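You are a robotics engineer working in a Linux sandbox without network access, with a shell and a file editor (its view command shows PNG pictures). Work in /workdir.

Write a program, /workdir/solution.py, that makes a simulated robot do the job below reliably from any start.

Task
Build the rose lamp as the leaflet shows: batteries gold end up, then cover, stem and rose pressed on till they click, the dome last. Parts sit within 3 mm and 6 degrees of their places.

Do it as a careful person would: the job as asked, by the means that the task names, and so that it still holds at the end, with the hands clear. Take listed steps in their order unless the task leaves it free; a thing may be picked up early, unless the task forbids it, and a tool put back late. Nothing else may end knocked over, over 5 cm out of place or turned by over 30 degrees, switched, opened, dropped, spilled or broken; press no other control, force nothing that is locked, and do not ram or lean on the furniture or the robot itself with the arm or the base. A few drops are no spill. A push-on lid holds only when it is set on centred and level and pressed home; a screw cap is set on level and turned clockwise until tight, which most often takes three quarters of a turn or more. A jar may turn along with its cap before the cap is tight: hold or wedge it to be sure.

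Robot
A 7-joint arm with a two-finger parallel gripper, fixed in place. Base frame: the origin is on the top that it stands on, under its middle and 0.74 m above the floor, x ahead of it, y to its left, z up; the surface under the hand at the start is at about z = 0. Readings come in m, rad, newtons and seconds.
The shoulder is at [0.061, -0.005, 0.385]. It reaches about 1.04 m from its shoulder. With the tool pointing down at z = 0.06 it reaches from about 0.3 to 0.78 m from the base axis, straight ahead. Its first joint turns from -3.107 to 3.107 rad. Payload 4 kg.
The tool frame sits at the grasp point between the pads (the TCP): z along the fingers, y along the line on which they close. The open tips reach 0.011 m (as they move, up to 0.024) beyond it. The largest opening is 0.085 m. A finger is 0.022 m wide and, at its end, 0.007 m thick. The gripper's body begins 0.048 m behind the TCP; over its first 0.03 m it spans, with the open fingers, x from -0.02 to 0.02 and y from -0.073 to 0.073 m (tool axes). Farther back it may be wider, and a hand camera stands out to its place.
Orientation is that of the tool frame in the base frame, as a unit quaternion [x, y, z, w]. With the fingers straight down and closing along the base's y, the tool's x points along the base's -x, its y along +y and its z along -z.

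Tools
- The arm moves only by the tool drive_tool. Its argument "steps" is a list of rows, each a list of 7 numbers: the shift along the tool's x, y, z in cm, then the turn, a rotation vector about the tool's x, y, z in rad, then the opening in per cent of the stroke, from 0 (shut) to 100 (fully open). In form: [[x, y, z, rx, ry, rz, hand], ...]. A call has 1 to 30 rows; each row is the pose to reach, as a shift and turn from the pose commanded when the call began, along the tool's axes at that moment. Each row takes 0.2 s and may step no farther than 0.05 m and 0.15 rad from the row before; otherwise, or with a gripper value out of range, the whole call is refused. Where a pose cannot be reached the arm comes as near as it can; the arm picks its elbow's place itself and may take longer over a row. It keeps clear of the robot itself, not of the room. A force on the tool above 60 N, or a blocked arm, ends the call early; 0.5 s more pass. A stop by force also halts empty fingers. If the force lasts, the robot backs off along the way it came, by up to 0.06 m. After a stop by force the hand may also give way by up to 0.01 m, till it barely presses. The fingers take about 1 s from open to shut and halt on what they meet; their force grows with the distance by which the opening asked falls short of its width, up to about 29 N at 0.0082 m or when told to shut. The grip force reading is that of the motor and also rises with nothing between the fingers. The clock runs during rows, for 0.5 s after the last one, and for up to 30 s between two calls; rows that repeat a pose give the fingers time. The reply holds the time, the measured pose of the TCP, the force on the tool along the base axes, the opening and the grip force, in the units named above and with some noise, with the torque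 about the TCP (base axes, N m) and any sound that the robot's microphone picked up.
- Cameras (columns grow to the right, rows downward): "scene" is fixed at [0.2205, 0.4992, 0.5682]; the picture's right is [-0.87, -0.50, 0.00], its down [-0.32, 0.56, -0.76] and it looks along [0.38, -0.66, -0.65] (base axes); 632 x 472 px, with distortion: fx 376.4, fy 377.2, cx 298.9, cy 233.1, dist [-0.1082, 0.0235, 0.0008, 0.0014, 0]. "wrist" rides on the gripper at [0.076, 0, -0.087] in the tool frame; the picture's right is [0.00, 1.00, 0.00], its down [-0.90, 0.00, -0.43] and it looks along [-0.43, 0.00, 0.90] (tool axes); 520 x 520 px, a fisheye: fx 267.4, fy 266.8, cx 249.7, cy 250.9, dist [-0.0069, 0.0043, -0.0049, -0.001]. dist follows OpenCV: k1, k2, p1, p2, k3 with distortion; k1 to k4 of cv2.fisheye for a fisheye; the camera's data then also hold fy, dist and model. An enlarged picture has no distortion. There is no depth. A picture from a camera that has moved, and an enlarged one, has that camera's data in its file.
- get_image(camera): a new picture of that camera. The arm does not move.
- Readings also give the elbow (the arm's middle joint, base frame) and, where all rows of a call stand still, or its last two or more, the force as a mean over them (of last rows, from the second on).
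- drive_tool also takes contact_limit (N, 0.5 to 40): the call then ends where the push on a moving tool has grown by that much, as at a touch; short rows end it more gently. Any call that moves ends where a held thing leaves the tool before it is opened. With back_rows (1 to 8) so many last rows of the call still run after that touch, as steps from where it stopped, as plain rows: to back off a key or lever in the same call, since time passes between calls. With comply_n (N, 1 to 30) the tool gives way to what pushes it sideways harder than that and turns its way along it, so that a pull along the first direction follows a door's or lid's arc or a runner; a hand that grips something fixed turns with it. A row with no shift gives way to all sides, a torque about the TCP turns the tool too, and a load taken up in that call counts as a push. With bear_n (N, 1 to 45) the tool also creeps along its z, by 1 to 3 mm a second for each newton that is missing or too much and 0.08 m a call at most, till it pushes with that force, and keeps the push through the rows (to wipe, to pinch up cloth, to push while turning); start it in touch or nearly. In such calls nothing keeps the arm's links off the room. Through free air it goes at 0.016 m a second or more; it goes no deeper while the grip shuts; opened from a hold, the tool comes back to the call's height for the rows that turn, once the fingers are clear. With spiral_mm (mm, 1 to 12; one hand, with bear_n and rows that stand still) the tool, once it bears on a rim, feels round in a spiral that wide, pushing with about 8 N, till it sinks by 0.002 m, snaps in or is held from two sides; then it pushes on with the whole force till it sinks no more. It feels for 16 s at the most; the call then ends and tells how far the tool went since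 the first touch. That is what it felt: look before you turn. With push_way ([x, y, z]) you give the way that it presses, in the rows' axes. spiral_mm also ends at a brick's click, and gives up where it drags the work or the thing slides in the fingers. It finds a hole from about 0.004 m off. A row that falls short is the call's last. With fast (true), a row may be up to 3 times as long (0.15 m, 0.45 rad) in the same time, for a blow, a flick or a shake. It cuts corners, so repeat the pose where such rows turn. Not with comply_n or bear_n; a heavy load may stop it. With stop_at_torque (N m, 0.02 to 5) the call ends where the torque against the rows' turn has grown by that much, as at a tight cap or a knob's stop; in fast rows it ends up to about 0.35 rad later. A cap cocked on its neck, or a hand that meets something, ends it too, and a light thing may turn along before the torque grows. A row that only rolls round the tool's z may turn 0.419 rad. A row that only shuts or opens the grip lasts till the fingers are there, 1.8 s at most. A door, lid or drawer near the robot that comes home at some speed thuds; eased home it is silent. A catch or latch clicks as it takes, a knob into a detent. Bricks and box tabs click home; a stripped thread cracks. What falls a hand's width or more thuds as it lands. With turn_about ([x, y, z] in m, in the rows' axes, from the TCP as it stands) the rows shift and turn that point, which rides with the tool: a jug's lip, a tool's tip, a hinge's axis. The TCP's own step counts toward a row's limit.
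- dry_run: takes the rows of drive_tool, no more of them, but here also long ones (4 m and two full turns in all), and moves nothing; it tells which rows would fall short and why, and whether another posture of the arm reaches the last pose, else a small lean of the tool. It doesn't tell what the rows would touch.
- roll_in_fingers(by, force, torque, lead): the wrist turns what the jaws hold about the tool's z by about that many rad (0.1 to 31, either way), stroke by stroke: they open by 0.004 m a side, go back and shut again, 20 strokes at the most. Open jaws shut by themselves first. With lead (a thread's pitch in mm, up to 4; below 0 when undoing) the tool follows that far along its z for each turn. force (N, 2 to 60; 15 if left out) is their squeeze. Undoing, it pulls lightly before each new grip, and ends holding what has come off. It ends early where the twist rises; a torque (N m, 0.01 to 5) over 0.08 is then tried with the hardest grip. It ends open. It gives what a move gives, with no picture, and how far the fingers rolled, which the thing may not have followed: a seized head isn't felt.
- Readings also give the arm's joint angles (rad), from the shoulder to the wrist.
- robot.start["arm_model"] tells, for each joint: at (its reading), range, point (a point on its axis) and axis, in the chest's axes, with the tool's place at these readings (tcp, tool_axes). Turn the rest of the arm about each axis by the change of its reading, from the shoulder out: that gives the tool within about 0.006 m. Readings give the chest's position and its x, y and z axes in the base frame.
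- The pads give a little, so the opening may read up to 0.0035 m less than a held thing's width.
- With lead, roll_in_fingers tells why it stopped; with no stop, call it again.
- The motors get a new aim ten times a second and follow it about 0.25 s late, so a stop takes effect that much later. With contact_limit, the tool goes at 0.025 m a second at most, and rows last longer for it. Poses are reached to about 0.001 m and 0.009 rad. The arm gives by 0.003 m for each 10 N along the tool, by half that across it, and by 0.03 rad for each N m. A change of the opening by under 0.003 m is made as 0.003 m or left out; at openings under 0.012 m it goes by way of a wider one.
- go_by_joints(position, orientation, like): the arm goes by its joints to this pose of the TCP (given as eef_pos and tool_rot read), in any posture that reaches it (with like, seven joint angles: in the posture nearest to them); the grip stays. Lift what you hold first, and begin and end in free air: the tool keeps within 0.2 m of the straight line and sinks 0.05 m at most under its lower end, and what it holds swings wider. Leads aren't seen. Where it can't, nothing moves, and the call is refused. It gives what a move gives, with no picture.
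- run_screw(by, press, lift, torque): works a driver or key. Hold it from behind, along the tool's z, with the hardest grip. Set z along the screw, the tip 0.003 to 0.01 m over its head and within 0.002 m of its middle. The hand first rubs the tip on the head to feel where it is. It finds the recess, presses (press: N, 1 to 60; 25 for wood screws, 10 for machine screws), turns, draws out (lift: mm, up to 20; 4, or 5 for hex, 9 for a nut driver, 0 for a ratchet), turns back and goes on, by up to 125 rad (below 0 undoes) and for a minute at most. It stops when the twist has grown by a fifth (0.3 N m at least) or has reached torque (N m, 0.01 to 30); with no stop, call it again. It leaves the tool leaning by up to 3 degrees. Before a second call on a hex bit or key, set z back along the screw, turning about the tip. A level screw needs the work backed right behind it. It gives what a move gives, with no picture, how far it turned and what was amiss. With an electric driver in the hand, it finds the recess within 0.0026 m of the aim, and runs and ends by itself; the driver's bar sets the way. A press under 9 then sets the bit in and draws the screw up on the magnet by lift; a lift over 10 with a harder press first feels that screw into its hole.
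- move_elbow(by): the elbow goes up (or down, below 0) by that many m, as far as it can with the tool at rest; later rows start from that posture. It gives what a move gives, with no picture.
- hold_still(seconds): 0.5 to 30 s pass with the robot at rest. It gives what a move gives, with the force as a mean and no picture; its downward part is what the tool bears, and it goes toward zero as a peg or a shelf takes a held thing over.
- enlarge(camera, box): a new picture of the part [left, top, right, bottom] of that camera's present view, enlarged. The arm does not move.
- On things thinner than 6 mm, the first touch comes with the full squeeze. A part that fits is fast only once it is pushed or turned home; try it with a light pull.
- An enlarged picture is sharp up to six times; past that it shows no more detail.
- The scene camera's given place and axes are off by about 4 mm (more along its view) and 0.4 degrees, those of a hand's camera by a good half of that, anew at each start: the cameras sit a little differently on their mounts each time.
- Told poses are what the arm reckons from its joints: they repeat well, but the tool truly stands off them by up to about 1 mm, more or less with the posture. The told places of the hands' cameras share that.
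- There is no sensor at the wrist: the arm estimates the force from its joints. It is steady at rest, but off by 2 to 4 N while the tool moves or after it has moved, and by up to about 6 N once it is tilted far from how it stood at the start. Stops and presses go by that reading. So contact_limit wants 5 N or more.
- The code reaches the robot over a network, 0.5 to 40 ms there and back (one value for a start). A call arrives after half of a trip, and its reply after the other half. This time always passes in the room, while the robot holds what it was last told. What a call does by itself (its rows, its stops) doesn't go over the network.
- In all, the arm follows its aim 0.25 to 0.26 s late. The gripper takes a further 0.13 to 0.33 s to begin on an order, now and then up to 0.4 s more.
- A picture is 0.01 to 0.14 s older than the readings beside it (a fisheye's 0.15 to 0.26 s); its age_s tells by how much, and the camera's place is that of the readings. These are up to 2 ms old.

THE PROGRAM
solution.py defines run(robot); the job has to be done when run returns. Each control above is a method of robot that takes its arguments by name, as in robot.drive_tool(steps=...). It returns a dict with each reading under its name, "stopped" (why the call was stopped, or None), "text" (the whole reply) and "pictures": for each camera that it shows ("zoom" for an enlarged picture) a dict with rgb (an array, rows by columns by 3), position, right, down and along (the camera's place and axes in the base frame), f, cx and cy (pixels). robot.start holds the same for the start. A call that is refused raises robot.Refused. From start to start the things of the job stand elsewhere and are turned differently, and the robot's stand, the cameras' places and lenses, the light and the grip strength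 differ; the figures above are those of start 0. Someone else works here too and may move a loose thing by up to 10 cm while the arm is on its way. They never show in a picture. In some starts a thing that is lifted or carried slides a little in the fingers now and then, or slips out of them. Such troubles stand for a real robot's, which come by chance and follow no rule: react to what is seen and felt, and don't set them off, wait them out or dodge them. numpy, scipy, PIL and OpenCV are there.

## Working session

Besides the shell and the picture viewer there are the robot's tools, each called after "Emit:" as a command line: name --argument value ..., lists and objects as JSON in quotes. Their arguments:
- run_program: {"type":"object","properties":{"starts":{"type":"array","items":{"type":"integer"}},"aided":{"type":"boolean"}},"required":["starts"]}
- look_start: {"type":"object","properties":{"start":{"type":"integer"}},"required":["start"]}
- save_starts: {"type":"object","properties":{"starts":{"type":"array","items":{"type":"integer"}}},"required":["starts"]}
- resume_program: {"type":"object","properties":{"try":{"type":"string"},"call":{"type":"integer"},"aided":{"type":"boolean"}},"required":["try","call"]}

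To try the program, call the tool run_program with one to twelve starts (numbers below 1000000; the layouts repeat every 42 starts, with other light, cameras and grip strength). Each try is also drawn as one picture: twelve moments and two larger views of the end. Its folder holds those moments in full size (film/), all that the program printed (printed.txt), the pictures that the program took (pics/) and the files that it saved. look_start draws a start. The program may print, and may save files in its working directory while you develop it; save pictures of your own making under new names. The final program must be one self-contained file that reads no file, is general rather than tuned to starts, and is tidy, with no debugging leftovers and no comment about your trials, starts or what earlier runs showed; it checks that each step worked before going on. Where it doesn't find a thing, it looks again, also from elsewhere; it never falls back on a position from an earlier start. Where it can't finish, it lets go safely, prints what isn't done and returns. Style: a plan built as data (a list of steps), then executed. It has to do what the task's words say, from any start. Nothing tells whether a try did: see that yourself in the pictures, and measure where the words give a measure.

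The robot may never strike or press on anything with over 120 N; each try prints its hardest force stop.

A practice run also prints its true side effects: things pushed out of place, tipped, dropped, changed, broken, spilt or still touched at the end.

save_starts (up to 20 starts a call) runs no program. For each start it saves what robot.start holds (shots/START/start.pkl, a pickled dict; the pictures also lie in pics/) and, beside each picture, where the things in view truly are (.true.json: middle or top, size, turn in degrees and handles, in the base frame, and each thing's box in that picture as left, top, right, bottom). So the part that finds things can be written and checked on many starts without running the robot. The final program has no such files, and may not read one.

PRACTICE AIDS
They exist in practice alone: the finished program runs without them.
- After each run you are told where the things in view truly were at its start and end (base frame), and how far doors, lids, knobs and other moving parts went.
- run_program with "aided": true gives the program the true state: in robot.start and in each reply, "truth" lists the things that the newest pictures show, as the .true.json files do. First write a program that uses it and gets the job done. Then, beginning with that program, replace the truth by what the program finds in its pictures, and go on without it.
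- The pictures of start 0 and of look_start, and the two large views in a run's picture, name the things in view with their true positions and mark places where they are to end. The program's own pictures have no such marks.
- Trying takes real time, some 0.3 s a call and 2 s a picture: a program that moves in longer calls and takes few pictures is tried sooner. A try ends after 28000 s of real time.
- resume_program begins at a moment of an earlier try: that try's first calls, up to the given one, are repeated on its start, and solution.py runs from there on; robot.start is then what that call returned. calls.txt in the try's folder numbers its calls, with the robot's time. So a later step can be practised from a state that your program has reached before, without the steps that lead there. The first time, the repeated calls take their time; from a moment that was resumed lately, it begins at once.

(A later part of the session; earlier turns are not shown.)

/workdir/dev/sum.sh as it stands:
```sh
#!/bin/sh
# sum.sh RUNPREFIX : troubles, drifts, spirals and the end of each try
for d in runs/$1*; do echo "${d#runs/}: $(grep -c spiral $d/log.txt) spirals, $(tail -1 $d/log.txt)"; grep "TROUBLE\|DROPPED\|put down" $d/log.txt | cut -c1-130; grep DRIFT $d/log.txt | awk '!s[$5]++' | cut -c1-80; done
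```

```bash
cd /workdir; cat src/j_job.py; cat dev/hooks.py dev/drop.py
```

```text
# ---------------------------------------------------------------- the job

# gates:  the heights above its seat at which the part's foot passes into something narrow
# forces: the pushes (N) that are tried in turn to bring it home
Step = namedtuple("Step", "title part seat gates forces clicks")

PLAN = [
    *[Step("stand battery %d in its well, gold end up" % (k + 1), "battery", Pose(well + 0.006 * UP), (0.034,), (7,), False)
      for k, well in enumerate(WELLS)],
    Step("press the cover on", "cover", Pose(FELT * UP), (0.023, 0.006), (16, 20, 24), True),
    Step("press the stem on", "stem", Pose(0.060 * UP), (0.011,), (14, 18, 22), True),
    *[Step("push leaf %d into its slot" % (k + 1), "leaf", Pose(slot + 0.022 * UP), (0.012,), (9, 12), False)
      for k, slot in enumerate(SLOTS)],
    Step("press the rose on", "rose", Pose(0.093 * UP), (0.011,), (14, 18, 22), True),
    Step("set the dome over it all", "dome", Pose(0.027 * UP), (0.108, 0.007), (5,), False),
]


class Builder:
    """Carries out the steps of the plan."""

    def __init__(self, robot):
        self.scout = Scout(robot)
        self.arm, self.eye, self.room = self.scout.arm, self.scout.eye, self.scout.room
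        self.first_hold = None  # the held part's pose in the tool's axes, as it was picked up

    def seat(self, step):
        if self.room.base is None:
            raise Trouble("the base is not to be found")
        return self.room.base.pose @ step.seat

    def fetch(self, step):
        """Picks up a part for a step. Where it can't be got at, picks up what is in the way or draws the part out."""
        room, seat = self.room, self.seat(step)

        def effort(thing):
            away = np.linalg.norm((thing.centre - seat.p)[:2])
            if away < 0.07:
                return away
            move = Planner(room, thing).move(thing.pose, seat)
            return 1 + move.cost if move else np.inf

        if not room.loose(step.part):
            raise Trouble("no %s is to be found" % step.part)
        thing = min(room.loose(step.part), key=effort)
        near = [other for other in room.things if other.seat is None and other is not thing
                and np.linalg.norm(other.centre - thing.centre) < other.radius + thing.radius + 0.03]
        if not all(self.scout.measure(other) for other in [other for other in near if not other.views] + [thing]):
            raise Trouble("a part is no longer where it was")
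        for slack in (0.0, 0.0015, 0.003) if thing.misses < 4 or thing.name == "dome" else ():
            move = Planner(room, thing, slack=slack).next_move(seat)
            if move:
                return self.pick(thing, move)
            for other in near:
                if other.name not in ("base", "leaf") and Planner(room, thing, other, slack).next_move(seat):
                    move = Planner(room, other, slack=slack).next_move(None)
                    if move:
                        return self.pick(other, move)
        thing.misses = 0
        way = thing.name != "dome" and Planner(room, thing).drag()
        if not way:
            raise Trouble("the %s can't be got at" % step.part)
        self.drag(thing, *way)

    def drag(self, thing, start, end):
        """Draws a part along with the shut fingertips on top of it."""
        arm, shift = self.arm, end.p - start.p
        self.room.drags.append(shift)
        self.scout.travel(start.raised(HOP))
        arm.grip(0.0)
        arm.feel(start.raised(-0.01), 5, 0.001)
        arm.bear(5, line(arm.pose, arm.pose.moved(shift), 0.004))
        thing.pose, thing.views = thing.pose.moved(shift), []
        self.back_off()

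    def is_clear(self, tool, gap):
        """Whether the hand, with its load or else with narrowed fingers, has this much room at a pose."""
        room = self.room
        return room.clearance(Solids(room.solids()), tool, self.arm.opening if room.held else NARROW, room.load()) > gap

    def pick(self, thing, move):
        arm, room, scout = self.arm, self.room, self.scout
        hold = move.stance.tool.inv() @ thing.pose
        thing.misses += 1
        over = [move.stance.tool.raised(HOP + more) for more in (0.0, 0.02, 0.04)]
        scout.travel(next((pose for pose in over if self.is_clear(pose, 0.004)), over[-1]))
        arm.grip(move.stance.opening)
        view = self.eye.zoom(thing.centre, thing.radius + 0.015)
        if not scout.is_there(thing, view):
            raise Trouble("the %s is no longer where it was" % thing.name)
        scout.refit(thing, thing.views + [view], 0.003)
        tool = thing.pose @ hold.inv()
        arm.settle(tool.raised(HOP - 0.01))
        arm.feel(tool, 7, 0.002)
        if arm.pose.p[2] > tool.p[2] + 0.002:
            raise Trouble("the fingers met something beside the %s" % thing.name)
        tips = tool.at([[side * PAD, 0, tip_reach(move.grasp.width)] for side in (-1, 1)])
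        if tips[:, 2].min() < thing.floor + 0.001:  # a flat part: the tips have to slide on what it lies on
            arm.feel(tool.raised(-0.005), 5, 0.0005)
            swing_out = tip_reach(move.grasp.width) - tip_reach(move.stance.opening)
            arm.go(arm.pose.raised(-swing_out * tool.axis[2] - 0.0003))
        miss = arm.pose.inv() @ tool
        width = arm.grip(0.0)
        if not max(0.001, move.grasp.width - 0.005) < width < move.grasp.width + 0.004:
            arm.grip(move.stance.opening)
            raise Trouble("the fingers did not shut on the %s" % thing.name)
        hold = Pose(miss.p * [1, 0, 1], rot_y(turn_of(miss.R)[1])) @ hold
        if thing.name == "leaf" and thing.pose.p[2] < BOARD_TOP - 0.01 < thing.floor:
            room.slots.append(room.board.inv() @ thing.pose)
        room.held, room.grasp = thing, Grasp(hold.inv(), move.grasp.width, 0.0)
        self.first_hold, thing.misses, arm.clicked = hold, 0, False
        arm.follow(room.ascent(arm.pose, arm.pose.p[2] + HOP, 0.005)[1:])

    def check_hold(self):
        """Looks how the part sits in the fingers, where it may have slid or turned."""
        room, tool = self.room, self.arm.pose
        thing = room.held
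        held = tool @ room.grasp.tool.inv()
        view = self.eye.zoom(held.at([0, 0, min(thing.length / 2, 0.025)]), min(thing.radius, 0.055) + 0.012)
        pads = tool @ Pose([0, 0, tip_reach(room.grasp.width) - 0.008])
        turns = [0.0] if room.grasp.width < 0.005 else [0.0, 0.2, -0.2, 0.45, -0.45]  # an edge shows no turn
        starts = [pads @ Pose([0, 0, 0], rot_y(turn)) @ pads.inv() @ held.raised(-slide)
                  for slide, turn in product((0.0, 0.006), turns)]
        leeway = [0.001, 0.0003, 0.001, 0.005, 0.02, 0.005]
        fits = [fit_outline(thing.kind.shape, start, [view], leeway, pads, 0.004, room.screens(thing))
                for start in [tool @ self.first_hold] + starts]
        thing.pose = max(fits, key=lambda fit: fit[1] + 0.25 * (fit is fits[0]))[0]
        room.grasp = room.grasp._replace(tool=thing.pose.inv() @ tool)

    def tool_for(self, target, near):
        """The tool pose, close to a given one, that brings the held part to a target."""
        hold = self.room.grasp.tool.inv()
        if self.room.held.name == "leaf":
            R = max(target.R @ turns_about_z(2) @ hold.R.T, key=lambda axes: np.sum(axes * near.R))
        else:
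            R = swing((near @ hold).axis, target.axis) @ near.R
        return Pose(target.p - R @ hold.p, R)

    def line_up(self, step, tool):
        """Looks at the base and the held part together. Gives the tool's pose with the part in its seat."""
        room, scout = self.room, self.scout
        before = room.base.pose
        self.check_hold()
        share = scout.refit(room.base, [scout.masked(self.eye.zoom(before.at(FELT * UP), 0.07))], 0.004)
        if share < 0.3 or np.linalg.norm(room.base.pose.p - before.p) > 0.004:
            room.set_base(before)
            scout.measure(room.base)
            raise Trouble("the base is no longer where it was")
        # Seen from low down, a shift along the line of sight can't be told from a change of height.
        sight = unit(before.p - self.arm.pose.at(CAMERA.p)) * [1, 1, 0]
        room.set_base(room.base.pose.moved(-sight * (sight @ (room.base.pose.p - before.p))))
        goal = self.tool_for(self.seat(step), tool)
        if np.linalg.norm(goal.p - tool.p) > 0.005 or angle_between(goal.axis, tool.axis) > 0.08:
            raise Trouble("the %s has slid in the fingers" % step.part)
        return goal

    def hover(self, step, tool, gate):
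        """Brings the held part's foot to just above a gate. Gives the tool's pose with the part in its seat."""
        arm, room = self.arm, self.room
        if arm.feel(tool.raised(gate + 0.004), 7, 0.002):
            early = arm.pose.p[2] - tool.p[2] - gate
            if early < 0.012:
                self.first_hold = arm.pose.inv() @ (arm.pose @ room.grasp.tool.inv()).raised(-early)
                room.grasp = room.grasp._replace(tool=self.first_hold.inv())
            raise Trouble("the %s touched down early" % step.part)
        tool = self.line_up(step, tool)
        arm.settle(tool.raised(gate + 0.003))
        return tool

    def tap_in(self, tool, across, depth):
        """Finds a slot by touching down step by step across it. A leaf that is held by its edges would only
        swivel if it were slid about."""
        arm = self.arm
        for k in sorted(range(-5, 6), key=abs):
            aside = tool.moved(0.0007 * k * across)
            arm.settle(aside.raised(depth + 0.003))
            arm.feel(aside.raised(-0.001), 5, 0.0006)
            if arm.pose.p[2] < tool.p[2] + depth - 0.0035:
                return
            arm.go(aside.raised(depth + 0.003))
        raise Trouble("the leaf's tab does not find the slot")

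    def insert(self, step, stance):
        """Lowers the held part into its seat and pushes it home."""
        arm = self.arm
        self.scout.travel(stance.tool.raised(step.gates[0] + 0.02))
        tool = self.line_up(step, stance.tool)
        for gate in step.gates:
            tool = self.hover(step, tool, gate)
        entered = tool.p[2] + np.clip(step.gates[-1] - 0.0035, 0.0025, 0.012)
        arm.clicked = False
        if step.part == "leaf" and self.room.grasp.width > 0.005:
            self.tap_in(tool, self.seat(step).R[:, 0], step.gates[-1])
        else:
            arm.feel(tool.raised(-0.001), 9, 0.001)
        for force in step.forces:
            if not arm.clicked and arm.pose.p[2] > entered:
                arm.bear(step.forces[0], spiral_mm=4)
            if not arm.clicked:
                arm.bear(force)
            if not step.clicks and arm.pose.p[2] < tool.p[2] + 0.001:
                break
        if not arm.clicked and arm.pose.p[2] > max(entered, tool.p[2] + 0.004):
            self.room.base.views = []
            raise Trouble("the %s does not go in" % step.part)

    def release(self, opening):
        arm, room = self.arm, self.room
        room.held.pose = arm.pose @ room.grasp.tool.inv()
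        room.held.misses = 0
        room.held = room.grasp = None
        arm.grip(opening)
        self.back_off()

    def back_off(self):
        """Goes straight up from the work and narrows the empty fingers."""
        for height in (HOP, 0.02, 0.02):
            if not self.is_clear(self.arm.pose, 0.012):
                self.scout.rise(height)
        if self.room.held is None:
            self.arm.asked = NARROW

    def put_down(self, move):
        arm, thing = self.arm, self.room.held
        floor = BOARD_TOP * self.room.may_rest(move.end.p, BOARD_TOP)
        self.scout.travel(move.stance.tool.raised(HOP))
        self.check_hold()
        tool = self.tool_for(move.end, move.stance.tool)
        arm.settle(tool.raised(0.016))
        if floor:
            self.tap_in(tool, move.end.R[:, 0], thing.kind.sockets[floor] / 1000)
        else:
            arm.feel(tool.raised(-0.002), 5, 0.0007)
        self.release(move.stance.opening)
        thing.pose, thing.floor, thing.views = move.end, floor, []

    def set_down(self):
        """Lowers the held part onto whatever is under it and lets go of it there."""
        arm = self.arm
        self.room.held.views = []
        arm.feel(arm.pose.raised(-arm.pose.p[2]), 5, 0.002)
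        self.release(arm.opening + 0.01)

    def place_for(self, seat):
        """The best move for the held part, or None."""
        moves = (Planner(self.room, self.room.held, slack=slack).next_move(seat) for slack in (0.002, 0.005))
        return next(filter(None, moves), None)

    def press_down(self, step, thing):
        """Presses on a part's top with the shut fingers till it clicks."""
        arm = self.arm
        top = Grasp(Pose([0, 0, thing.length + tip_reach(0)], aim(0)), 0.0, 0.0)
        stance = Planner(self.room, thing).stance(top, self.seat(step))
        if stance:
            self.scout.travel(stance.tool.raised(0.025))
            arm.grip(0.0)
            arm.feel(stance.tool.raised(-0.002), 9, 0.001)
            for force in (*step.forces, 30):
                if not arm.clicked:
                    arm.bear(force)
            self.back_off()

    def inspect(self, step, thing, count=2):
        """Looks how a part sits. Gives how far it is beside its seat, how far above it, and its tilt."""
        room, scout = self.room, self.scout
        thing.pose = self.seat(step)
        views = scout.close_views(thing, thing.middle if thing.kind.sockets else thing.centre, thing.radius + 0.015, count)
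        if not views:
            raise Trouble("the %s can't be seen from anywhere" % thing.name)
        scout.refit(room.base, [self.eye.zoom(room.base.centre, 0.075)], 0.004)
        seat = self.seat(step)
        leeway = [0.002, 0.002, 0.003, 0.04, 0.04, 0.04 if thing.name == "leaf" else 1e-4]
        fits = [fit_outline(thing.kind.shape, start, views, leeway, start, 0.006, room.screens(thing))
                for start in (seat, seat.raised(step.gates[-1] / 2))]
        thing.pose, share = max(fits, key=lambda fit: fit[1] + 0.1 * (fit is fits[0]))
        off = thing.centre - seat.at([0, 0, thing.length / 2])
        return (np.hypot(*off[:2]), off[2], angle_between(thing.pose.axis, UP)) if share > 0.18 else (np.inf,) * 3

    def deliver(self, step):
        """Takes the held part to its seat or, for a new grasp, to the table."""
        room = self.room
        thing = room.held
        seat = self.seat(step) if thing.name == step.part else None
        thing.misses += 1
        move = self.place_for(seat if thing.misses <= 4 else None)
        if move is None:
            self.set_down()
            raise Trouble("there was no good place for the %s as it was held" % thing.name)
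        if move.end is not seat:
            return self.put_down(move)
        self.insert(step, move.stance)
        thing.seat = step.seat
        self.release(move.stance.opening)

    def confirm(self, step, thing):
        """Makes sure that a part sits within 3 mm and 6 degrees of its place and, if it has to, that it has clicked."""
        for count in (2, 4):
            beside, above, tilt = self.inspect(step, thing, count)
            if step.clicks and not self.arm.clicked and beside < 0.006 and tilt < rad(15):
                self.press_down(step, thing)
                beside, above, tilt = self.inspect(step, thing, count)
            if (step.clicks and self.arm.clicked) or (np.hypot(beside, above) < 0.003 and tilt < rad(6)):
                thing.pose = self.seat(step)
                return
        thing.seat, thing.floor, thing.views = None, max(thing.kind.sockets, default=0.0), []
        raise Trouble("the %s does not sit right" % thing.name)

    def recover(self, step):
        """After a mishap: finds out whether the hand still holds its part, and gets clear of the work.
        A part that was lost right over its seat is looked for there first."""
        arm, room, thing = self.arm, self.room, self.room.held
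        arm.now = arm.robot.hold_still(seconds=1.0)
        if thing and arm.opening < room.grasp.width / 2:
            room.held = room.grasp = None
            if thing.name == step.part and room.base and np.linalg.norm((thing.pose.p - self.seat(step).p)[:2]) < 0.01:
                thing.seat, thing.pose = step.seat, self.seat(step)
            else:
                room.things.remove(thing)
        self.back_off()

    def perform(self, step):
        room = self.room
        room.dead_ends, room.drags, mishap = [], [], False
        for _ in range(20):
            if self.arm.knocks > 3:
                raise Trouble("something is in the arm's way")
            if self.scout.searches > 2:
                raise Trouble("the %s is not to be found" % " and the ".join(filter(room.missing, KIT)))
            try:
                if mishap:
                    self.recover(step)
                    mishap = False
                placed = [thing for thing in room.things if thing.seat is step.seat]
                if placed:
                    return self.confirm(step, placed[0])
                if room.base and not room.base.views:
                    self.scout.measure(room.base)
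                if room.held is None or room.base is None:
                    self.scout.take_stock()
                if room.held is None:
                    self.fetch(step)
                if room.held:
                    self.deliver(step)
            except (Trouble, self.arm.robot.Refused) as trouble:
                print("%s: %s" % (step.title, trouble))
                mishap = True
        raise Trouble("it failed too often")

    def let_go(self, step):
        """Gives up a step: puts down what is still held, on the free table or else right under the hand."""
        try:
            self.recover(step)
            move = self.room.held and self.place_for(None)
            if move:
                self.put_down(move)
        finally:
            if self.room.held:
                self.set_down()


def run(robot):
    builder, to_do = Builder(robot), list(PLAN)
    try:
        while to_do:
            builder.perform(to_do[0])
            print("Done:", to_do.pop(0).title)
    except Trouble as trouble:
        print("Stopped: %s. Not done: %s." % (trouble, "; ".join(step.title for step in to_do)))
    try:
        if to_do:
            builder.let_go(to_do[0])
        builder.scout.rise(0.25 - builder.arm.pose.p[2])
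    except (Trouble, robot.Refused) as trouble:
        print("The hand could not get clear: %s." % trouble)

# ---- development hooks
import time, traceback, pickle, os
np.set_printoptions(precision=1,suppress=True,linewidth=170)
NAMES={'base':'lamp base','dome':'lamp dome','cover':'battery cover','rose':'lamp rose','leaf':'leaf pick','battery':'battery','stem':'light stem'}
LOG=open('log.txt','w'); G={'truth':[],'n':0,'t0':time.time(),'pics':0}
def log(*a): print('[%d p%d %.0f/%.0fs]'%(G['n'],G['pics'],G.get('t',0),time.time()-G['t0']),*a,file=LOG,flush=True)
def err(th):
    c=[t for t in G['truth'] if t['name']==NAMES[th.name]]
    if not c: return ''
    t=min(c,key=lambda t:np.linalg.norm(th.centre-t['centre']))
    return 'err%s tilt %.0f/%s yaw %.0f/%s'%(1000*(th.centre-t['centre']),np.degrees(angle_between(th.pose.axis,UP)),t['tilt'],np.degrees(th.pose.yaw if abs(th.pose.axis[2])>.7 else np.arctan2(*th.pose.axis[1::-1])),t['yaw'])
class Spy:
    def __init__(s,r): s.r=r; s.start=r.start; s.Refused=r.Refused; G['truth']=r.start.get('truth',[])
    def __getattr__(s,n):
        f=getattr(s.r,n)
        def g(**k):
            r=f(**k); G['n']+=1; G['t']=r.get('t',G.get('t'))
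            if r.get('pictures'): G['pics']+=1
            if r.get('pictures') and 'truth' in r: G['truth']=r['truth']
            if 'elbow' in r and 'arm' in G:
                ch=G['arm'].chain; q=np.array(r['joint angles']); G['stray']=max(G.get('stray',0),ch.stray(q)*(G['n']>12)); R=G['room']
                if R.leaflet: G['gap']=min(G.get('gap',1),Solids(R.fixtures()[-1:]).gap(np.linspace(ch.elbow(q),ch.pose(q).p-ch.hand*ch.pose(q).axis,9)).min())
            o={a:b for a,b in k.items() if a not in('steps','push_way')}
            if n=='drive_tool' and (o or r['stopped'] or r.get('heard')):
                if 'contact_limit' not in o or r['stopped'] or r.get('heard'):
                    log('     ',n,o,'p',1000*np.array(r['eef_pos']),'F',r['contact_force'],'op %.1f'%(1000*r['opening']),(r['stopped'] or '').split(':',1)[-1].split(';')[0].replace('the force on the tool changed by as much as was asked','touch'),r.get('heard') or '')
            return r
        return g
def hook(cls,name,after=None,before=None):
    f=getattr(cls,name)
    def g(self,*a,**k):
        b=before(self,*a,**k) if before else None
        r=f(self,*a,**k)
        if after: after(self,r,b,*a,**k)
        return r
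    setattr(cls,name,g)
_fit=fit_outline
def fit_outline(shape,pose,views,*a,**k):
    p,s=_fit(shape,pose,views,*a,**k); G['share']=s; G['fit']=(pose,p); G.setdefault('fits',[]).append((G['pics'],[n for n in KIT if KIT[n].shape is shape],pose.p,pose.R,p.p,p.R,s,len(views),views[0].mount.copy())); return p,s
def st(s,room): return 'c%.1f lean %.0f roll %.0f ease %.2f op %.0f'%(s.cost,np.degrees(angle_between(s.tool.axis,-UP)),np.degrees(s.tool.R[2,1]),room.chain.ease(s.tool),1000*s.opening)
def moved(): a,b=G['fit']; return 'share %.2f moved %s rot %s'%(G['share'],1000*(b.p-a.p),np.degrees(turn_of(b.R@a.R.T)))
hook(Scout,'measure',lambda s,r,b,th: log('  measure',th.name,r,'floor',th.floor,'share %.2f'%G.get('share',0),err(th),1000*s.eye.mount if th.name=='base' else ''))
hook(Scout,'find_missing',lambda s,r,b,v: log('  found',len(v),[t.name+str(np.round(1000*t.centre).astype(int)) for t in s.room.things if t not in b],'missing',[n for n in KIT if s.room.missing(n)]),lambda s,v:list(s.room.things))
hook(Scout,'place_board',lambda s,r,b,v: log('  board',len(v),moved()))
hook(Scout,'find_fixtures',lambda s,r,b: log('fixtures',1000*s.room.board.p,np.degrees(s.room.board.yaw),1000*(s.room.board.inv()@s.room.leaflet).p))
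hook(Builder,'pick',lambda s,r,b,th,m: log('  picked: last look',moved(),'op %.1f'%(1000*s.arm.opening),'g',s.arm.now['grip_force']),lambda s,th,m: log('  pick',th.name,'w%.0f'%(1000*m.grasp.width),st(m.stance,s.room),'to',1000*m.end.p))
hook(Builder,'check_hold',lambda s,r,b: log('   hold share %.2f'%G['fits'][b[1]][6],'best %.2f'%max(f[6] for f in G['fits'][b[1]:]),'moved',1000*(s.room.grasp.tool.inv().p-b[0].p),'rot',np.degrees(turn_of(s.room.grasp.tool.inv().R@b[0].R.T)),err(s.room.held)),lambda s:(s.room.grasp.tool.inv(),len(G['fits'])))
hook(Builder,'line_up',lambda s,r,b,step,tool: (G.update(tool=r),log('   base',moved(),err(s.room.base))))
hook(Builder,'insert',lambda s,r,b,step,x: log('  inserted',s.arm.clicked,'left',1000*(s.arm.pose.p-G['tool'].p),'F',s.arm.now['contact_force']),lambda s,step,x: log('  insert',st(x,s.room)))
hook(Builder,'drag',lambda s,r,b,th,a,e: log('  dragged',1000*(s.arm.pose.p-e.p)),lambda s,th,a,e: log('  drag',th.name,1000*a.p,1000*(e.p-a.p)))
hook(Builder,'put_down',None,lambda s,m: log('  put down',st(m.stance,s.room),1000*m.end.p,m.end.axis))
hook(Builder,'inspect',lambda s,r,b,step,th,c=2: log('  seated %.1f %.1f %.1f'%(1000*r[0],1000*r[1],np.degrees(r[2])),'shares %.2f %.2f'%(G['fits'][-2][6],G['fits'][-1][6]),err(th)))

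hook(Builder,'perform',None,lambda s,step: log('STEP',step.title))
def true_of(th):
    c=[t for t in G['truth'] if t['name']==NAMES[th.name]]
    return min(c,key=lambda t:np.linalg.norm(th.centre-t['centre'])) if c else None
def side(s,r,b):
    th=s.room.held; t=true_of(th); T=s.arm.pose
    if t:
        d=1000*(np.array(t['centre'])-(T@s.first_hold).at([0,0,th.length/2]))@T.R; a=np.degrees(angle_between((T@s.first_hold).axis,UP))-t['tilt']
        if np.linalg.norm(d)>2.2 or abs(a)>2.5: log('   DRIFT',th.name,d,'%.0f'%a)
    if SIDE and th.misses<3:
        v=View(s.arm.robot.start['pictures']['scene']); k=G['pics']; c=v.pixels(th.pose.p); h=50
        c=np.clip(c,h,v.size-1-h); s.arm.robot.enlarge(camera='scene',box=[int(x) for x in (*(c-h),*(c+h))])
        G.setdefault('side',[]).append(dict(k=k,name=th.name,tool=(T.p,T.R),hold=(s.first_hold.p,s.first_hold.R),truth=t,mount=s.eye.mount.copy(),op=s.arm.opening,w=s.room.grasp.width,things=[(x.name,x.pose.p,x.pose.R) for x in s.room.things if x is not th]))
SIDE=False
hook(Builder,'check_hold',side)
hook(Arm,'__init__',lambda s,r,b,robot: G.update(arm=s))
hook(Room,'__init__',lambda s,r,b,c: G.update(room=s))
import sys, builtins
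def print(*a,**k):
    if 'file' not in k and sys.exc_info()[1]: log('TROUBLE',sys.exc_info()[1])
    if 'file' in k or not (str(a[0]).startswith('Done') or a[0] in G.setdefault('said',[])): builtins.print(*a,**k)
    if 'file' not in k: G.setdefault('said',[]).append(a[0])
_run=run
def run(robot):
    try: _run(Spy(robot))
    finally:
        log('end stray %.3f'%G.get('stray',0),'shelf %.3f'%G.get('gap',0)); pickle.dump(G.get('side'),open('side.pkl','wb')); pickle.dump(G.get('fits'),open('fits.pkl','wb'))

# ---- test: drop things on purpose, somewhere on the way
CHANCE={'leaf':0.6,'cover':0.6,'battery':0.25,'rose':0.6,'stem':0.4,'dome':0.3}
_deliver=Builder.deliver
def deliver(s,step):
    th=s.room.held
    if 'rng' not in G: G['rng']=np.random.default_rng(int(1e7*abs(s.room.board.p[0]))%100000); G['seen']=set()
    if id(step) not in G['seen']:
        G['seen'].add(id(step))
        if G['rng'].random()<CHANCE[th.name]:
            m=Planner(s.room,th,slack=0.002).next_move(s.seat(step)); path=m and s.room.route(s.arm.pose,m.stance.tool.raised(step.gates[0]+0.02),s.arm.opening)
            f=G['rng'].random()**2*(0.15 if th.name=='dome' else 0.8)
            if path: s.arm.follow(path[:int(f*len(path))])
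            s.arm.grip(s.arm.opening+0.016); s.arm.follow([s.arm.pose]*3); s.arm.grip(0.0); log('DROPPED',th.name,'at',1000*s.arm.pose.p); raise Trouble('dropped')
    return _deliver(s,step)
Builder.deliver=deliver
```

```bash
cd /workdir; ls runs | tail -15; sh dev/sum.sh 029 | head -150
```

```text
028_start45
028_start46
028_start56
029_start101
029_start103
029_start104
029_start105
029_start106
029_start109
029_start111
029_start114
029_start43
029_start44
029_start71
029_start84
029_start101: 2 spirals, [1378 p293 2025/1787s] end stray 0.075 shelf 0.097
[298 p68 493/565s] DROPPED cover at [253.3 370.1 103.5]
[298 p68 493/565s] TROUBLE dropped
[355 p81 581/693s] TROUBLE the cover has slid in the fingers
[369 p83 603/714s] TROUBLE the cover has slid in the fingers
[385 p85 626/736s] TROUBLE the cover has slid in the fingers
[469 p103 770/949s]   put down c0.6 lean 10 roll 0 ease 0.11 op 28 [-39.1 541.    6. ] [ 0.9 -0.5  0. ]
[585 p126 959/1112s] DROPPED leaf at [256.5 389.7 199.2]
[585 p126 959/1112s] TROUBLE dropped
[773 p155 1248/1332s] TROUBLE the leaf's tab does not find the slot
[850 p159 1338/1378s] TROUBLE the leaf's tab does not find the slot
[966 p173 1492/1463s] DROPPED rose at [222.7 623.6  94.7]
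[966 p173 1492/1463s] TROUBLE dropped
[1064 p194 1629/1540s] DROPPED dome at [205.1 209.1 208.9]
[1064 p194 1629/1540s] TROUBLE dropped
[1169 p227 1758/1613s] TROUBLE no dome is to be found
[1276 p260 1891/1692s] TROUBLE no dome is to be found
[1377 p293 2021/1786s] TROUBLE no dome is to be found
[1377 p293 2021/1786s] TROUBLE the dome is not to be found
[87 p19 147/224s]    DRIFT battery [ 0.2 -1.   4.3] 0
[353 p80 580/690s]    DRIFT cover [-0.  -0.2  6.4] -4
[704 p152 1164/1288s]    DRIFT leaf [1.7 0.3 0.4] -5
029_start103: 1 spirals, [798 p178 1311/1320s] end stray 0.096 shelf 0.130
[80 p16 136/179s] DROPPED battery at [538.8 265.7 132.1]
[80 p16 136/179s] TROUBLE dropped
[258 p57 420/471s] DROPPED battery at [536.  237.9 106.4]
[258 p57 420/471s] TROUBLE dropped
[646 p143 1058/1125s] DROPPED rose at [734.6 166.7 105.5]
[646 p143 1058/1125s] TROUBLE dropped
[450 p103 736/851s]    DRIFT stem [-0.3  0.5  0.6] -179
029_start104: 1 spirals, [1017 p232 1646/1592s] end stray 0.074 shelf 0.091
[372 p88 622/790s] DROPPED stem at [510.5 393.6  63.7]
[372 p88 622/790s] TROUBLE dropped
[434 p104 727/914s] TROUBLE the base is no longer where it was
[459 p110 776/979s] TROUBLE the base is no longer where it was
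[487 p116 824/1034s] TROUBLE the base is no longer where it was
[512 p122 870/1083s] TROUBLE the base is no longer where it was
[513 p122 875/1088s]   put down c0.1 lean 9 roll -0 ease 0.57 op 28 [318. 440.   6.] [1. 0. 0.]
[632 p143 1056/1228s] DROPPED leaf at [601.2 169.8 161.6]
[632 p143 1056/1228s] TROUBLE dropped
[731 p166 1210/1341s] DROPPED leaf at [636.7 219.1 139.8]
[731 p166 1210/1341s] TROUBLE dropped
[832 p189 1368/1430s] DROPPED rose at [587.5 148.4 120.3]
[832 p189 1368/1430s] TROUBLE dropped
[931 p212 1510/1512s] DROPPED dome at [ 370.3 -179.4  209.5]
[931 p212 1510/1512s] TROUBLE dropped
029_start105: 1 spirals, [888 p197 1445/1446s] end stray 0.073 shelf 0.110
[160 p39 265/345s] DROPPED battery at [618.2 377.7 102.2]
[160 p39 265/345s] TROUBLE dropped
[401 p94 658/793s] DROPPED stem at [671.1 336.   63.4]
[401 p94 658/793s] TROUBLE dropped
[457 p107 764/974s]   put down c0.1 lean 10 roll 0 ease 0.77 op 28 [419.  489.1   6. ] [ 0.5 -0.9  0. ]
[680 p154 1126/1281s]   put down c0.8 lean 47 roll -2 ease 0.89 op 59 [357.2 430.1  17.5] [-0.9  0.5  0.1]
[799 p175 1314/1375s] DROPPED dome at [363.7 -81.3 191.4]
[799 p175 1314/1375s] TROUBLE dropped
029_start106: 0 spirals, [768 p171 1242/1375s] end stray 0.073 shelf 0.115
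[376 p86 619/786s]   put down c0.2 lean 20 roll 0 ease 0.66 op 28 [419.1 399.    6. ] [-0.9  0.5  0. ]
[496 p109 829/996s] DROPPED leaf at [707.1 218.9 168.7]
[496 p109 829/996s] TROUBLE dropped
[161 p38 265/339s]    DRIFT battery [0.9 0.4 2.4] 0
029_start109: 0 spirals, [909 p195 1441/1450s] end stray 0.074 shelf 0.119
[185 p44 300/381s] DROPPED battery at [524.6  72.8 117.5]
[185 p44 300/381s] TROUBLE dropped
[294 p67 469/543s] DROPPED battery at [509.7 143.8  67.6]
[294 p67 469/543s] TROUBLE dropped
[334 p76 546/705s]   put down c1.2 lean 60 roll 0 ease 0.51 op 30 [400. 410.   0.] [0. 0. 1.]
[499 p111 825/1000s] DROPPED stem at [758.5 231.  129.2]
[499 p111 825/1000s] TROUBLE dropped
[537 p120 897/1109s]   put down c0.1 lean 0 roll -0 ease 0.66 op 28 [509.  429.1   6. ] [ 0.5 -0.9  0. ]
[760 p163 1234/1337s] DROPPED rose at [542.   85.5 137.5]
[760 p163 1234/1337s] TROUBLE dropped
029_start111: 0 spirals, [824 p185 1305/1354s] end stray 0.076 shelf 0.102
[533 p119 859/972s] DROPPED leaf at [638.2 288.2 124.1]
[533 p119 859/972s] TROUBLE dropped
[634 p142 1023/1113s] DROPPED rose at [553.  217.7  99.5]
[634 p142 1023/1113s] TROUBLE dropped
[739 p165 1178/1251s] DROPPED dome at [368.1 -32.8 191.1]
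[739 p165 1178/1251s] TROUBLE dropped
029_start114: 0 spirals, [708 p151 1099/1205s] end stray 0.074 shelf 0.102
[358 p79 591/714s] DROPPED stem at [360.9 304.6 116.7]
[358 p79 591/714s] TROUBLE dropped
029_start43: 0 spirals, [985 p217 1518/1538s] end stray 0.144 shelf 0.091
[168 p36 286/372s] DROPPED battery at [484.8 403.2 132. ]
[168 p36 286/372s] TROUBLE dropped
[278 p61 465/583s] DROPPED battery at [393.9 268.6 126.5]
[278 p61 465/583s] TROUBLE dropped
[394 p86 648/810s] DROPPED cover at [530.9 184.   94.7]
[394 p86 648/810s] TROUBLE dropped
[510 p111 818/1010s] DROPPED stem at [423.9 222.4 114.5]
[510 p111 818/1010s] TROUBLE dropped
[631 p136 988/1165s] DROPPED leaf at [598.8 231.8 168.6]
[631 p136 988/1165s] TROUBLE dropped
[739 p161 1155/1304s] DROPPED leaf at [635.8 280.4 154.4]
[739 p161 1155/1304s] TROUBLE dropped
[899 p197 1394/1458s] DROPPED dome at [363.4 -37.1 191.3]
[899 p197 1394/1458s] TROUBLE dropped
029_start44: 2 spirals, [800 p176 1280/1307s] end stray 0.072 shelf 0.105
[76 p16 130/156s] DROPPED battery at [531.2 265.1 108.7]
[76 p16 130/156s] TROUBLE dropped
[325 p72 532/582s] DROPPED cover at [630.9  89.1  94.1]
[325 p72 532/582s] TROUBLE dropped
[504 p111 796/862s] DROPPED leaf at [693.4 202.2 169.4]
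[504 p111 796/862s] TROUBLE dropped
[668 p146 1081/1133s] DROPPED rose at [747.8 163.8  99.1]
[668 p146 1081/1133s] TROUBLE dropped
029_start71: 0 spirals, [683 p151 1063/1120s] end stray 0.081 shelf 0.100
[486 p106 769/828s] DROPPED leaf at [601.6 324.9 124.6]
[486 p106 769/828s] TROUBLE dropped
029_start84: 0 spirals, [1035 p233 1631/1613s] end stray 0.075 shelf 0.101
[106 p22 180/252s] DROPPED battery at [519.6 386.7 102.1]
[106 p22 180/253s] TROUBLE dropped
[320 p73 519/583s] DROPPED cover at [592.3  32.   94.1]
[320 p73 519/583s] TROUBLE dropped
[360 p84 582/688s] TROUBLE a part is no longer where it was
[398 p95 641/768s] TROUBLE a part is no longer where it was
[469 p109 749/899s] TROUBLE the cover touched down early
[470 p109 751/939s] TROUBLE no clear way leads there
[477 p111 768/955s] TROUBLE the cover touched down early
[484 p113 775/965s] TROUBLE the cover touched down early
[485 p113 776/971s]   put down c0.1 lean 10 roll -0 ease 0.72 op 76 [360.8 394.   30. ] [0.5 0.9 0. ]
[610 p138 979/1180s]   put down c0.1 lean 10 roll 0 ease 0.77 op 28 [509.  429.1   6. ] [ 0.5 -0.9  0. ]
[734 p161 1176/1340s] DROPPED leaf at [636.6 133.1 154.4]
[734 p161 1176/1340s] TROUBLE dropped
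[905 p201 1444/1511s] DROPPED rose at [742.  138.8  98.7]
[905 p201 1444/1511s] TROUBLE dropped
[466 p108 746/895s]    DRIFT cover [-8.7 -0.9  1.7] -118
```

```bash
cd /workdir; awk 'length>120 {print FILENAME": "FNR": "length}' src/*.py; python3 -m pyflakes solution.py 2>&1 | head; grep -l "slipped out" runs/*/log.txt | wc -l; grep -h -B12 "slipped out" runs/0[12]*/log.txt | grep "pick \|slipped" | cut -c1-120 | head -60
```

```text
src/c_cam.py: 39: 126
src/c_cam.py: 47: 122
src/f_find.py: 122: 123
src/g_room.py: 133: 125
src/h_plan.py: 69: 123
src/h_plan.py: 159: 121
src/i_scout.py: 110: 122
src/i_scout.py: 169: 121
src/i_scout.py: 171: 124
src/j_job.py: 10: 124
src/j_job.py: 269: 123
python3.13: No module named pyflakes
8
[608 p145 881/922s]   pick dome w20 c0.2 lean 10 roll 0 ease 0.26 op 36 to [424.1 159.3  27. ]
[619 p146 899/934s] TROUBLE the part slipped out of the fingers
[495 p122 719/755s]   pick leaf w2 c0.2 lean 20 roll 0 ease 0.60 op 18 to [367.2 -95.6  22. ]
[506 p123 736/769s] TROUBLE the part slipped out of the fingers
[437 p98 658/616s]   pick stem w12 c1.3 lean 31 roll -10 ease 0.21 op 28 to [484.5  11.8  60. ]
[451 p99 700/631s] TROUBLE the part slipped out of the fingers
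[427 p89 616/583s]   pick leaf w2 c0.2 lean 20 roll 0 ease 0.66 op 18 to [333.6  79.1  22. ]
[443 p90 642/595s] TROUBLE the part slipped out of the fingers
[548 p114 785/701s]   pick leaf w2 c0.2 lean 20 roll 0 ease 0.50 op 18 to [408.4  63.2  22. ]
[565 p115 813/714s] TROUBLE the part slipped out of the fingers
[847 p180 1384/1719s]   pick leaf w40 c0.1 lean 0 roll 0 ease 0.49 op 56 to [352.  438.8   2. ]
[883 p187 1447/1760s]   pick leaf w40 c0.1 lean 0 roll 0 ease 0.47 op 56 to [352.  438.8   2. ]
[893 p188 1466/1768s] TROUBLE the part slipped out of the fingers
[1090 p227 1817/2004s]   pick leaf w40 c0.1 lean 0 roll 0 ease 0.38 op 56 to [352.  438.8   2. ]
[1143 p238 1915/2087s]   pick leaf w40 c0.1 lean 0 roll 0 ease 0.41 op 56 to [292.  498.8   2. ]
[1157 p239 1943/2097s] TROUBLE the part slipped out of the fingers
[651 p149 1017/1041s]   pick leaf w2 c0.2 lean 20 roll -0 ease 0.75 op 18 to [276.4 148.9  22. ]
[663 p150 1034/1049s] TROUBLE the part slipped out of the fingers
[122 p32 223/307s]   pick leaf w2 c0.1 lean 20 roll -0 ease 0.88 op 18 to [278.5  73.4  22. ]
[139 p33 251/320s] TROUBLE the part slipped out of the fingers
[242 p59 416/447s]   pick leaf w2 c0.2 lean 20 roll -0 ease 0.75 op 18 to [276.4 148.9  22. ]
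[257 p60 437/457s] TROUBLE the part slipped out of the fingers
[249 p55 436/445s]   pick leaf w40 c0.1 lean 0 roll -0 ease 0.43 op 56 to [550. 206.   2.]
[275 p56 477/462s] TROUBLE the part slipped out of the fingers
[316 p65 533/499s]   pick leaf w40 c0.1 lean 0 roll 0 ease 0.41 op 56 to [550. 206.   2.]
[339 p66 570/512s] TROUBLE the part slipped out of the fingers
[341 p66 572/513s] TROUBLE the part slipped out of the fingers
[541 p91 850/659s]   pick leaf w40 c0.2 lean 0 roll -0 ease 0.37 op 56 to [550. 206.   2.]
[613 p99 957/716s]   pick leaf w40 c0.9 lean 50 roll -0 ease 0.30 op 56 to [255.9 406.9  22. ]
[641 p100 1001/734s] TROUBLE the part slipped out of the fingers
```

```bash
cd /workdir; cat dev/lg.sh; sh dev/lg.sh 029_start104 372 560 170
```

```text
#!/bin/sh
# lg.sh run from to : compact log
sed -n "$2,$3p" runs/$1/log.txt | sed 's/ rot \[[^]]*\]//; s/drive_tool //; s/ floor 0.0//' | grep -v "   board\|^\[[0-9 p/s]*\]   board" | cut -c1-${4:-150}
```

```bash
cd /workdir; sh dev/lg.sh 029_start101 298 400 170; echo; sh dev/lg.sh 029_start101 700 900 150
```

```text
(no output)
```

```bash
cd /workdir; awk -F'[[ ]' '$2>=372 && $2<=560' runs/029_start104/log.txt | sed 's/ rot \[[^]]*\]//; s/drive_tool //' | cut -c1-170
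```

```text
[372 p88 622/790s] DROPPED stem at [510.5 393.6  63.7]
[372 p88 622/790s] TROUBLE dropped
[382 p91 636/804s]   board 3 share 0.82 moved [-1.6  0.7 -0. ]
[396 p95 656/826s]   found 7 ['stem[559 419   6]'] missing []
[405 p97 672/842s]   measure stem True floor 0.0 share 0.62 err[0.7 0.1 0. ] tilt 90/91 yaw -156/-70.0 
[405 p97 672/843s]   pick stem w12 c0.1 lean 10 roll -0 ease 0.42 op 28 to [384.8  67.9  60. ]
[413 p98 687/850s]   picked: last look share 0.66 moved [ 0.  -0.1  0. ] op 12.1 g 31.6
[413 p98 687/850s]   insert c2.0 lean 80 roll 0 ease 0.69 op 28
[416 p99 693/858s]    hold share 0.79 best 0.79 moved [-0.5  0.9  0.1] err[ 1.  -0.6 -0.1] tilt 1/1 yaw -61/106.0
[434 p104 727/914s]   measure base True floor 0.0 share 0.78 err[-0.4  0.6  0. ] tilt 0/0 yaw 18/18.0 [ 1.7  0.1  4.8  5.7 -2.8  2.8]
[434 p104 727/914s] TROUBLE the base is no longer where it was
[435 p104 732/917s]   insert c2.1 lean 81 roll -0 ease 0.67 op 28
[439 p105 740/925s]    hold share 0.77 best 0.79 moved [-0.1 -0.5  0. ] err[ 0.9 -0.2  0.2] tilt 0/0 yaw -61/107.0
[459 p110 776/979s]   measure base True floor 0.0 share 0.82 err[-0.4  0.6  0. ] tilt 0/0 yaw 18/18.0 [ 1.7  0.1  4.8  5.7 -2.8  2.8]
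[459 p110 776/979s] TROUBLE the base is no longer where it was
[460 p110 781/981s]   insert c2.1 lean 81 roll -0 ease 0.68 op 28
[463 p111 785/987s]    hold share 0.75 best 0.76 moved [-0.   0.2  0.1] err[ 1.2 -0.8  0. ] tilt 0/0 yaw -59/109.0
[487 p116 824/1034s]   measure base True floor 0.0 share 0.74 err[-0.2  0.7  0. ] tilt 0/0 yaw 19/18.0 [ 1.7  0.1  4.8  5.7 -2.8  2.8]
[487 p116 824/1034s] TROUBLE the base is no longer where it was
[488 p116 829/1036s]   insert c2.1 lean 81 roll -0 ease 0.67 op 28
[492 p117 836/1044s]    hold share 0.79 best 0.79 moved [-0.   0.2 -0.1] err[0.7 0.  0.6] tilt 0/0 yaw -60/108.0
[512 p122 870/1083s]   measure base True floor 0.0 share 0.79 err[-0.4  0.5  0. ] tilt 0/0 yaw 18/18.0 [ 1.7  0.1  4.8  5.7 -2.8  2.8]
[512 p122 870/1083s] TROUBLE the base is no longer where it was
[513 p122 875/1088s]   put down c0.1 lean 9 roll -0 ease 0.57 op 28 [318. 440.   6.] [1. 0. 0.]
[520 p123 885/1097s]    hold share 0.77 best 0.77 moved [-0.2 -0.2  0.1] err[ 1.2  0.5 -0.7] tilt 90/90 yaw -0/90.0
[540 p127 919/1121s]   board 4 share 0.67 moved [-0.3 -1.5 -0. ]
[550 p129 934/1137s]   measure stem True floor 0.0 share 0.52 err[0.2 0.8 0. ] tilt 90/91 yaw -0/83.0 
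[550 p129 934/1138s]   pick stem w12 c0.6 lean 40 roll -0 ease 0.47 op 28 to [384.6  68.5  60. ]
```

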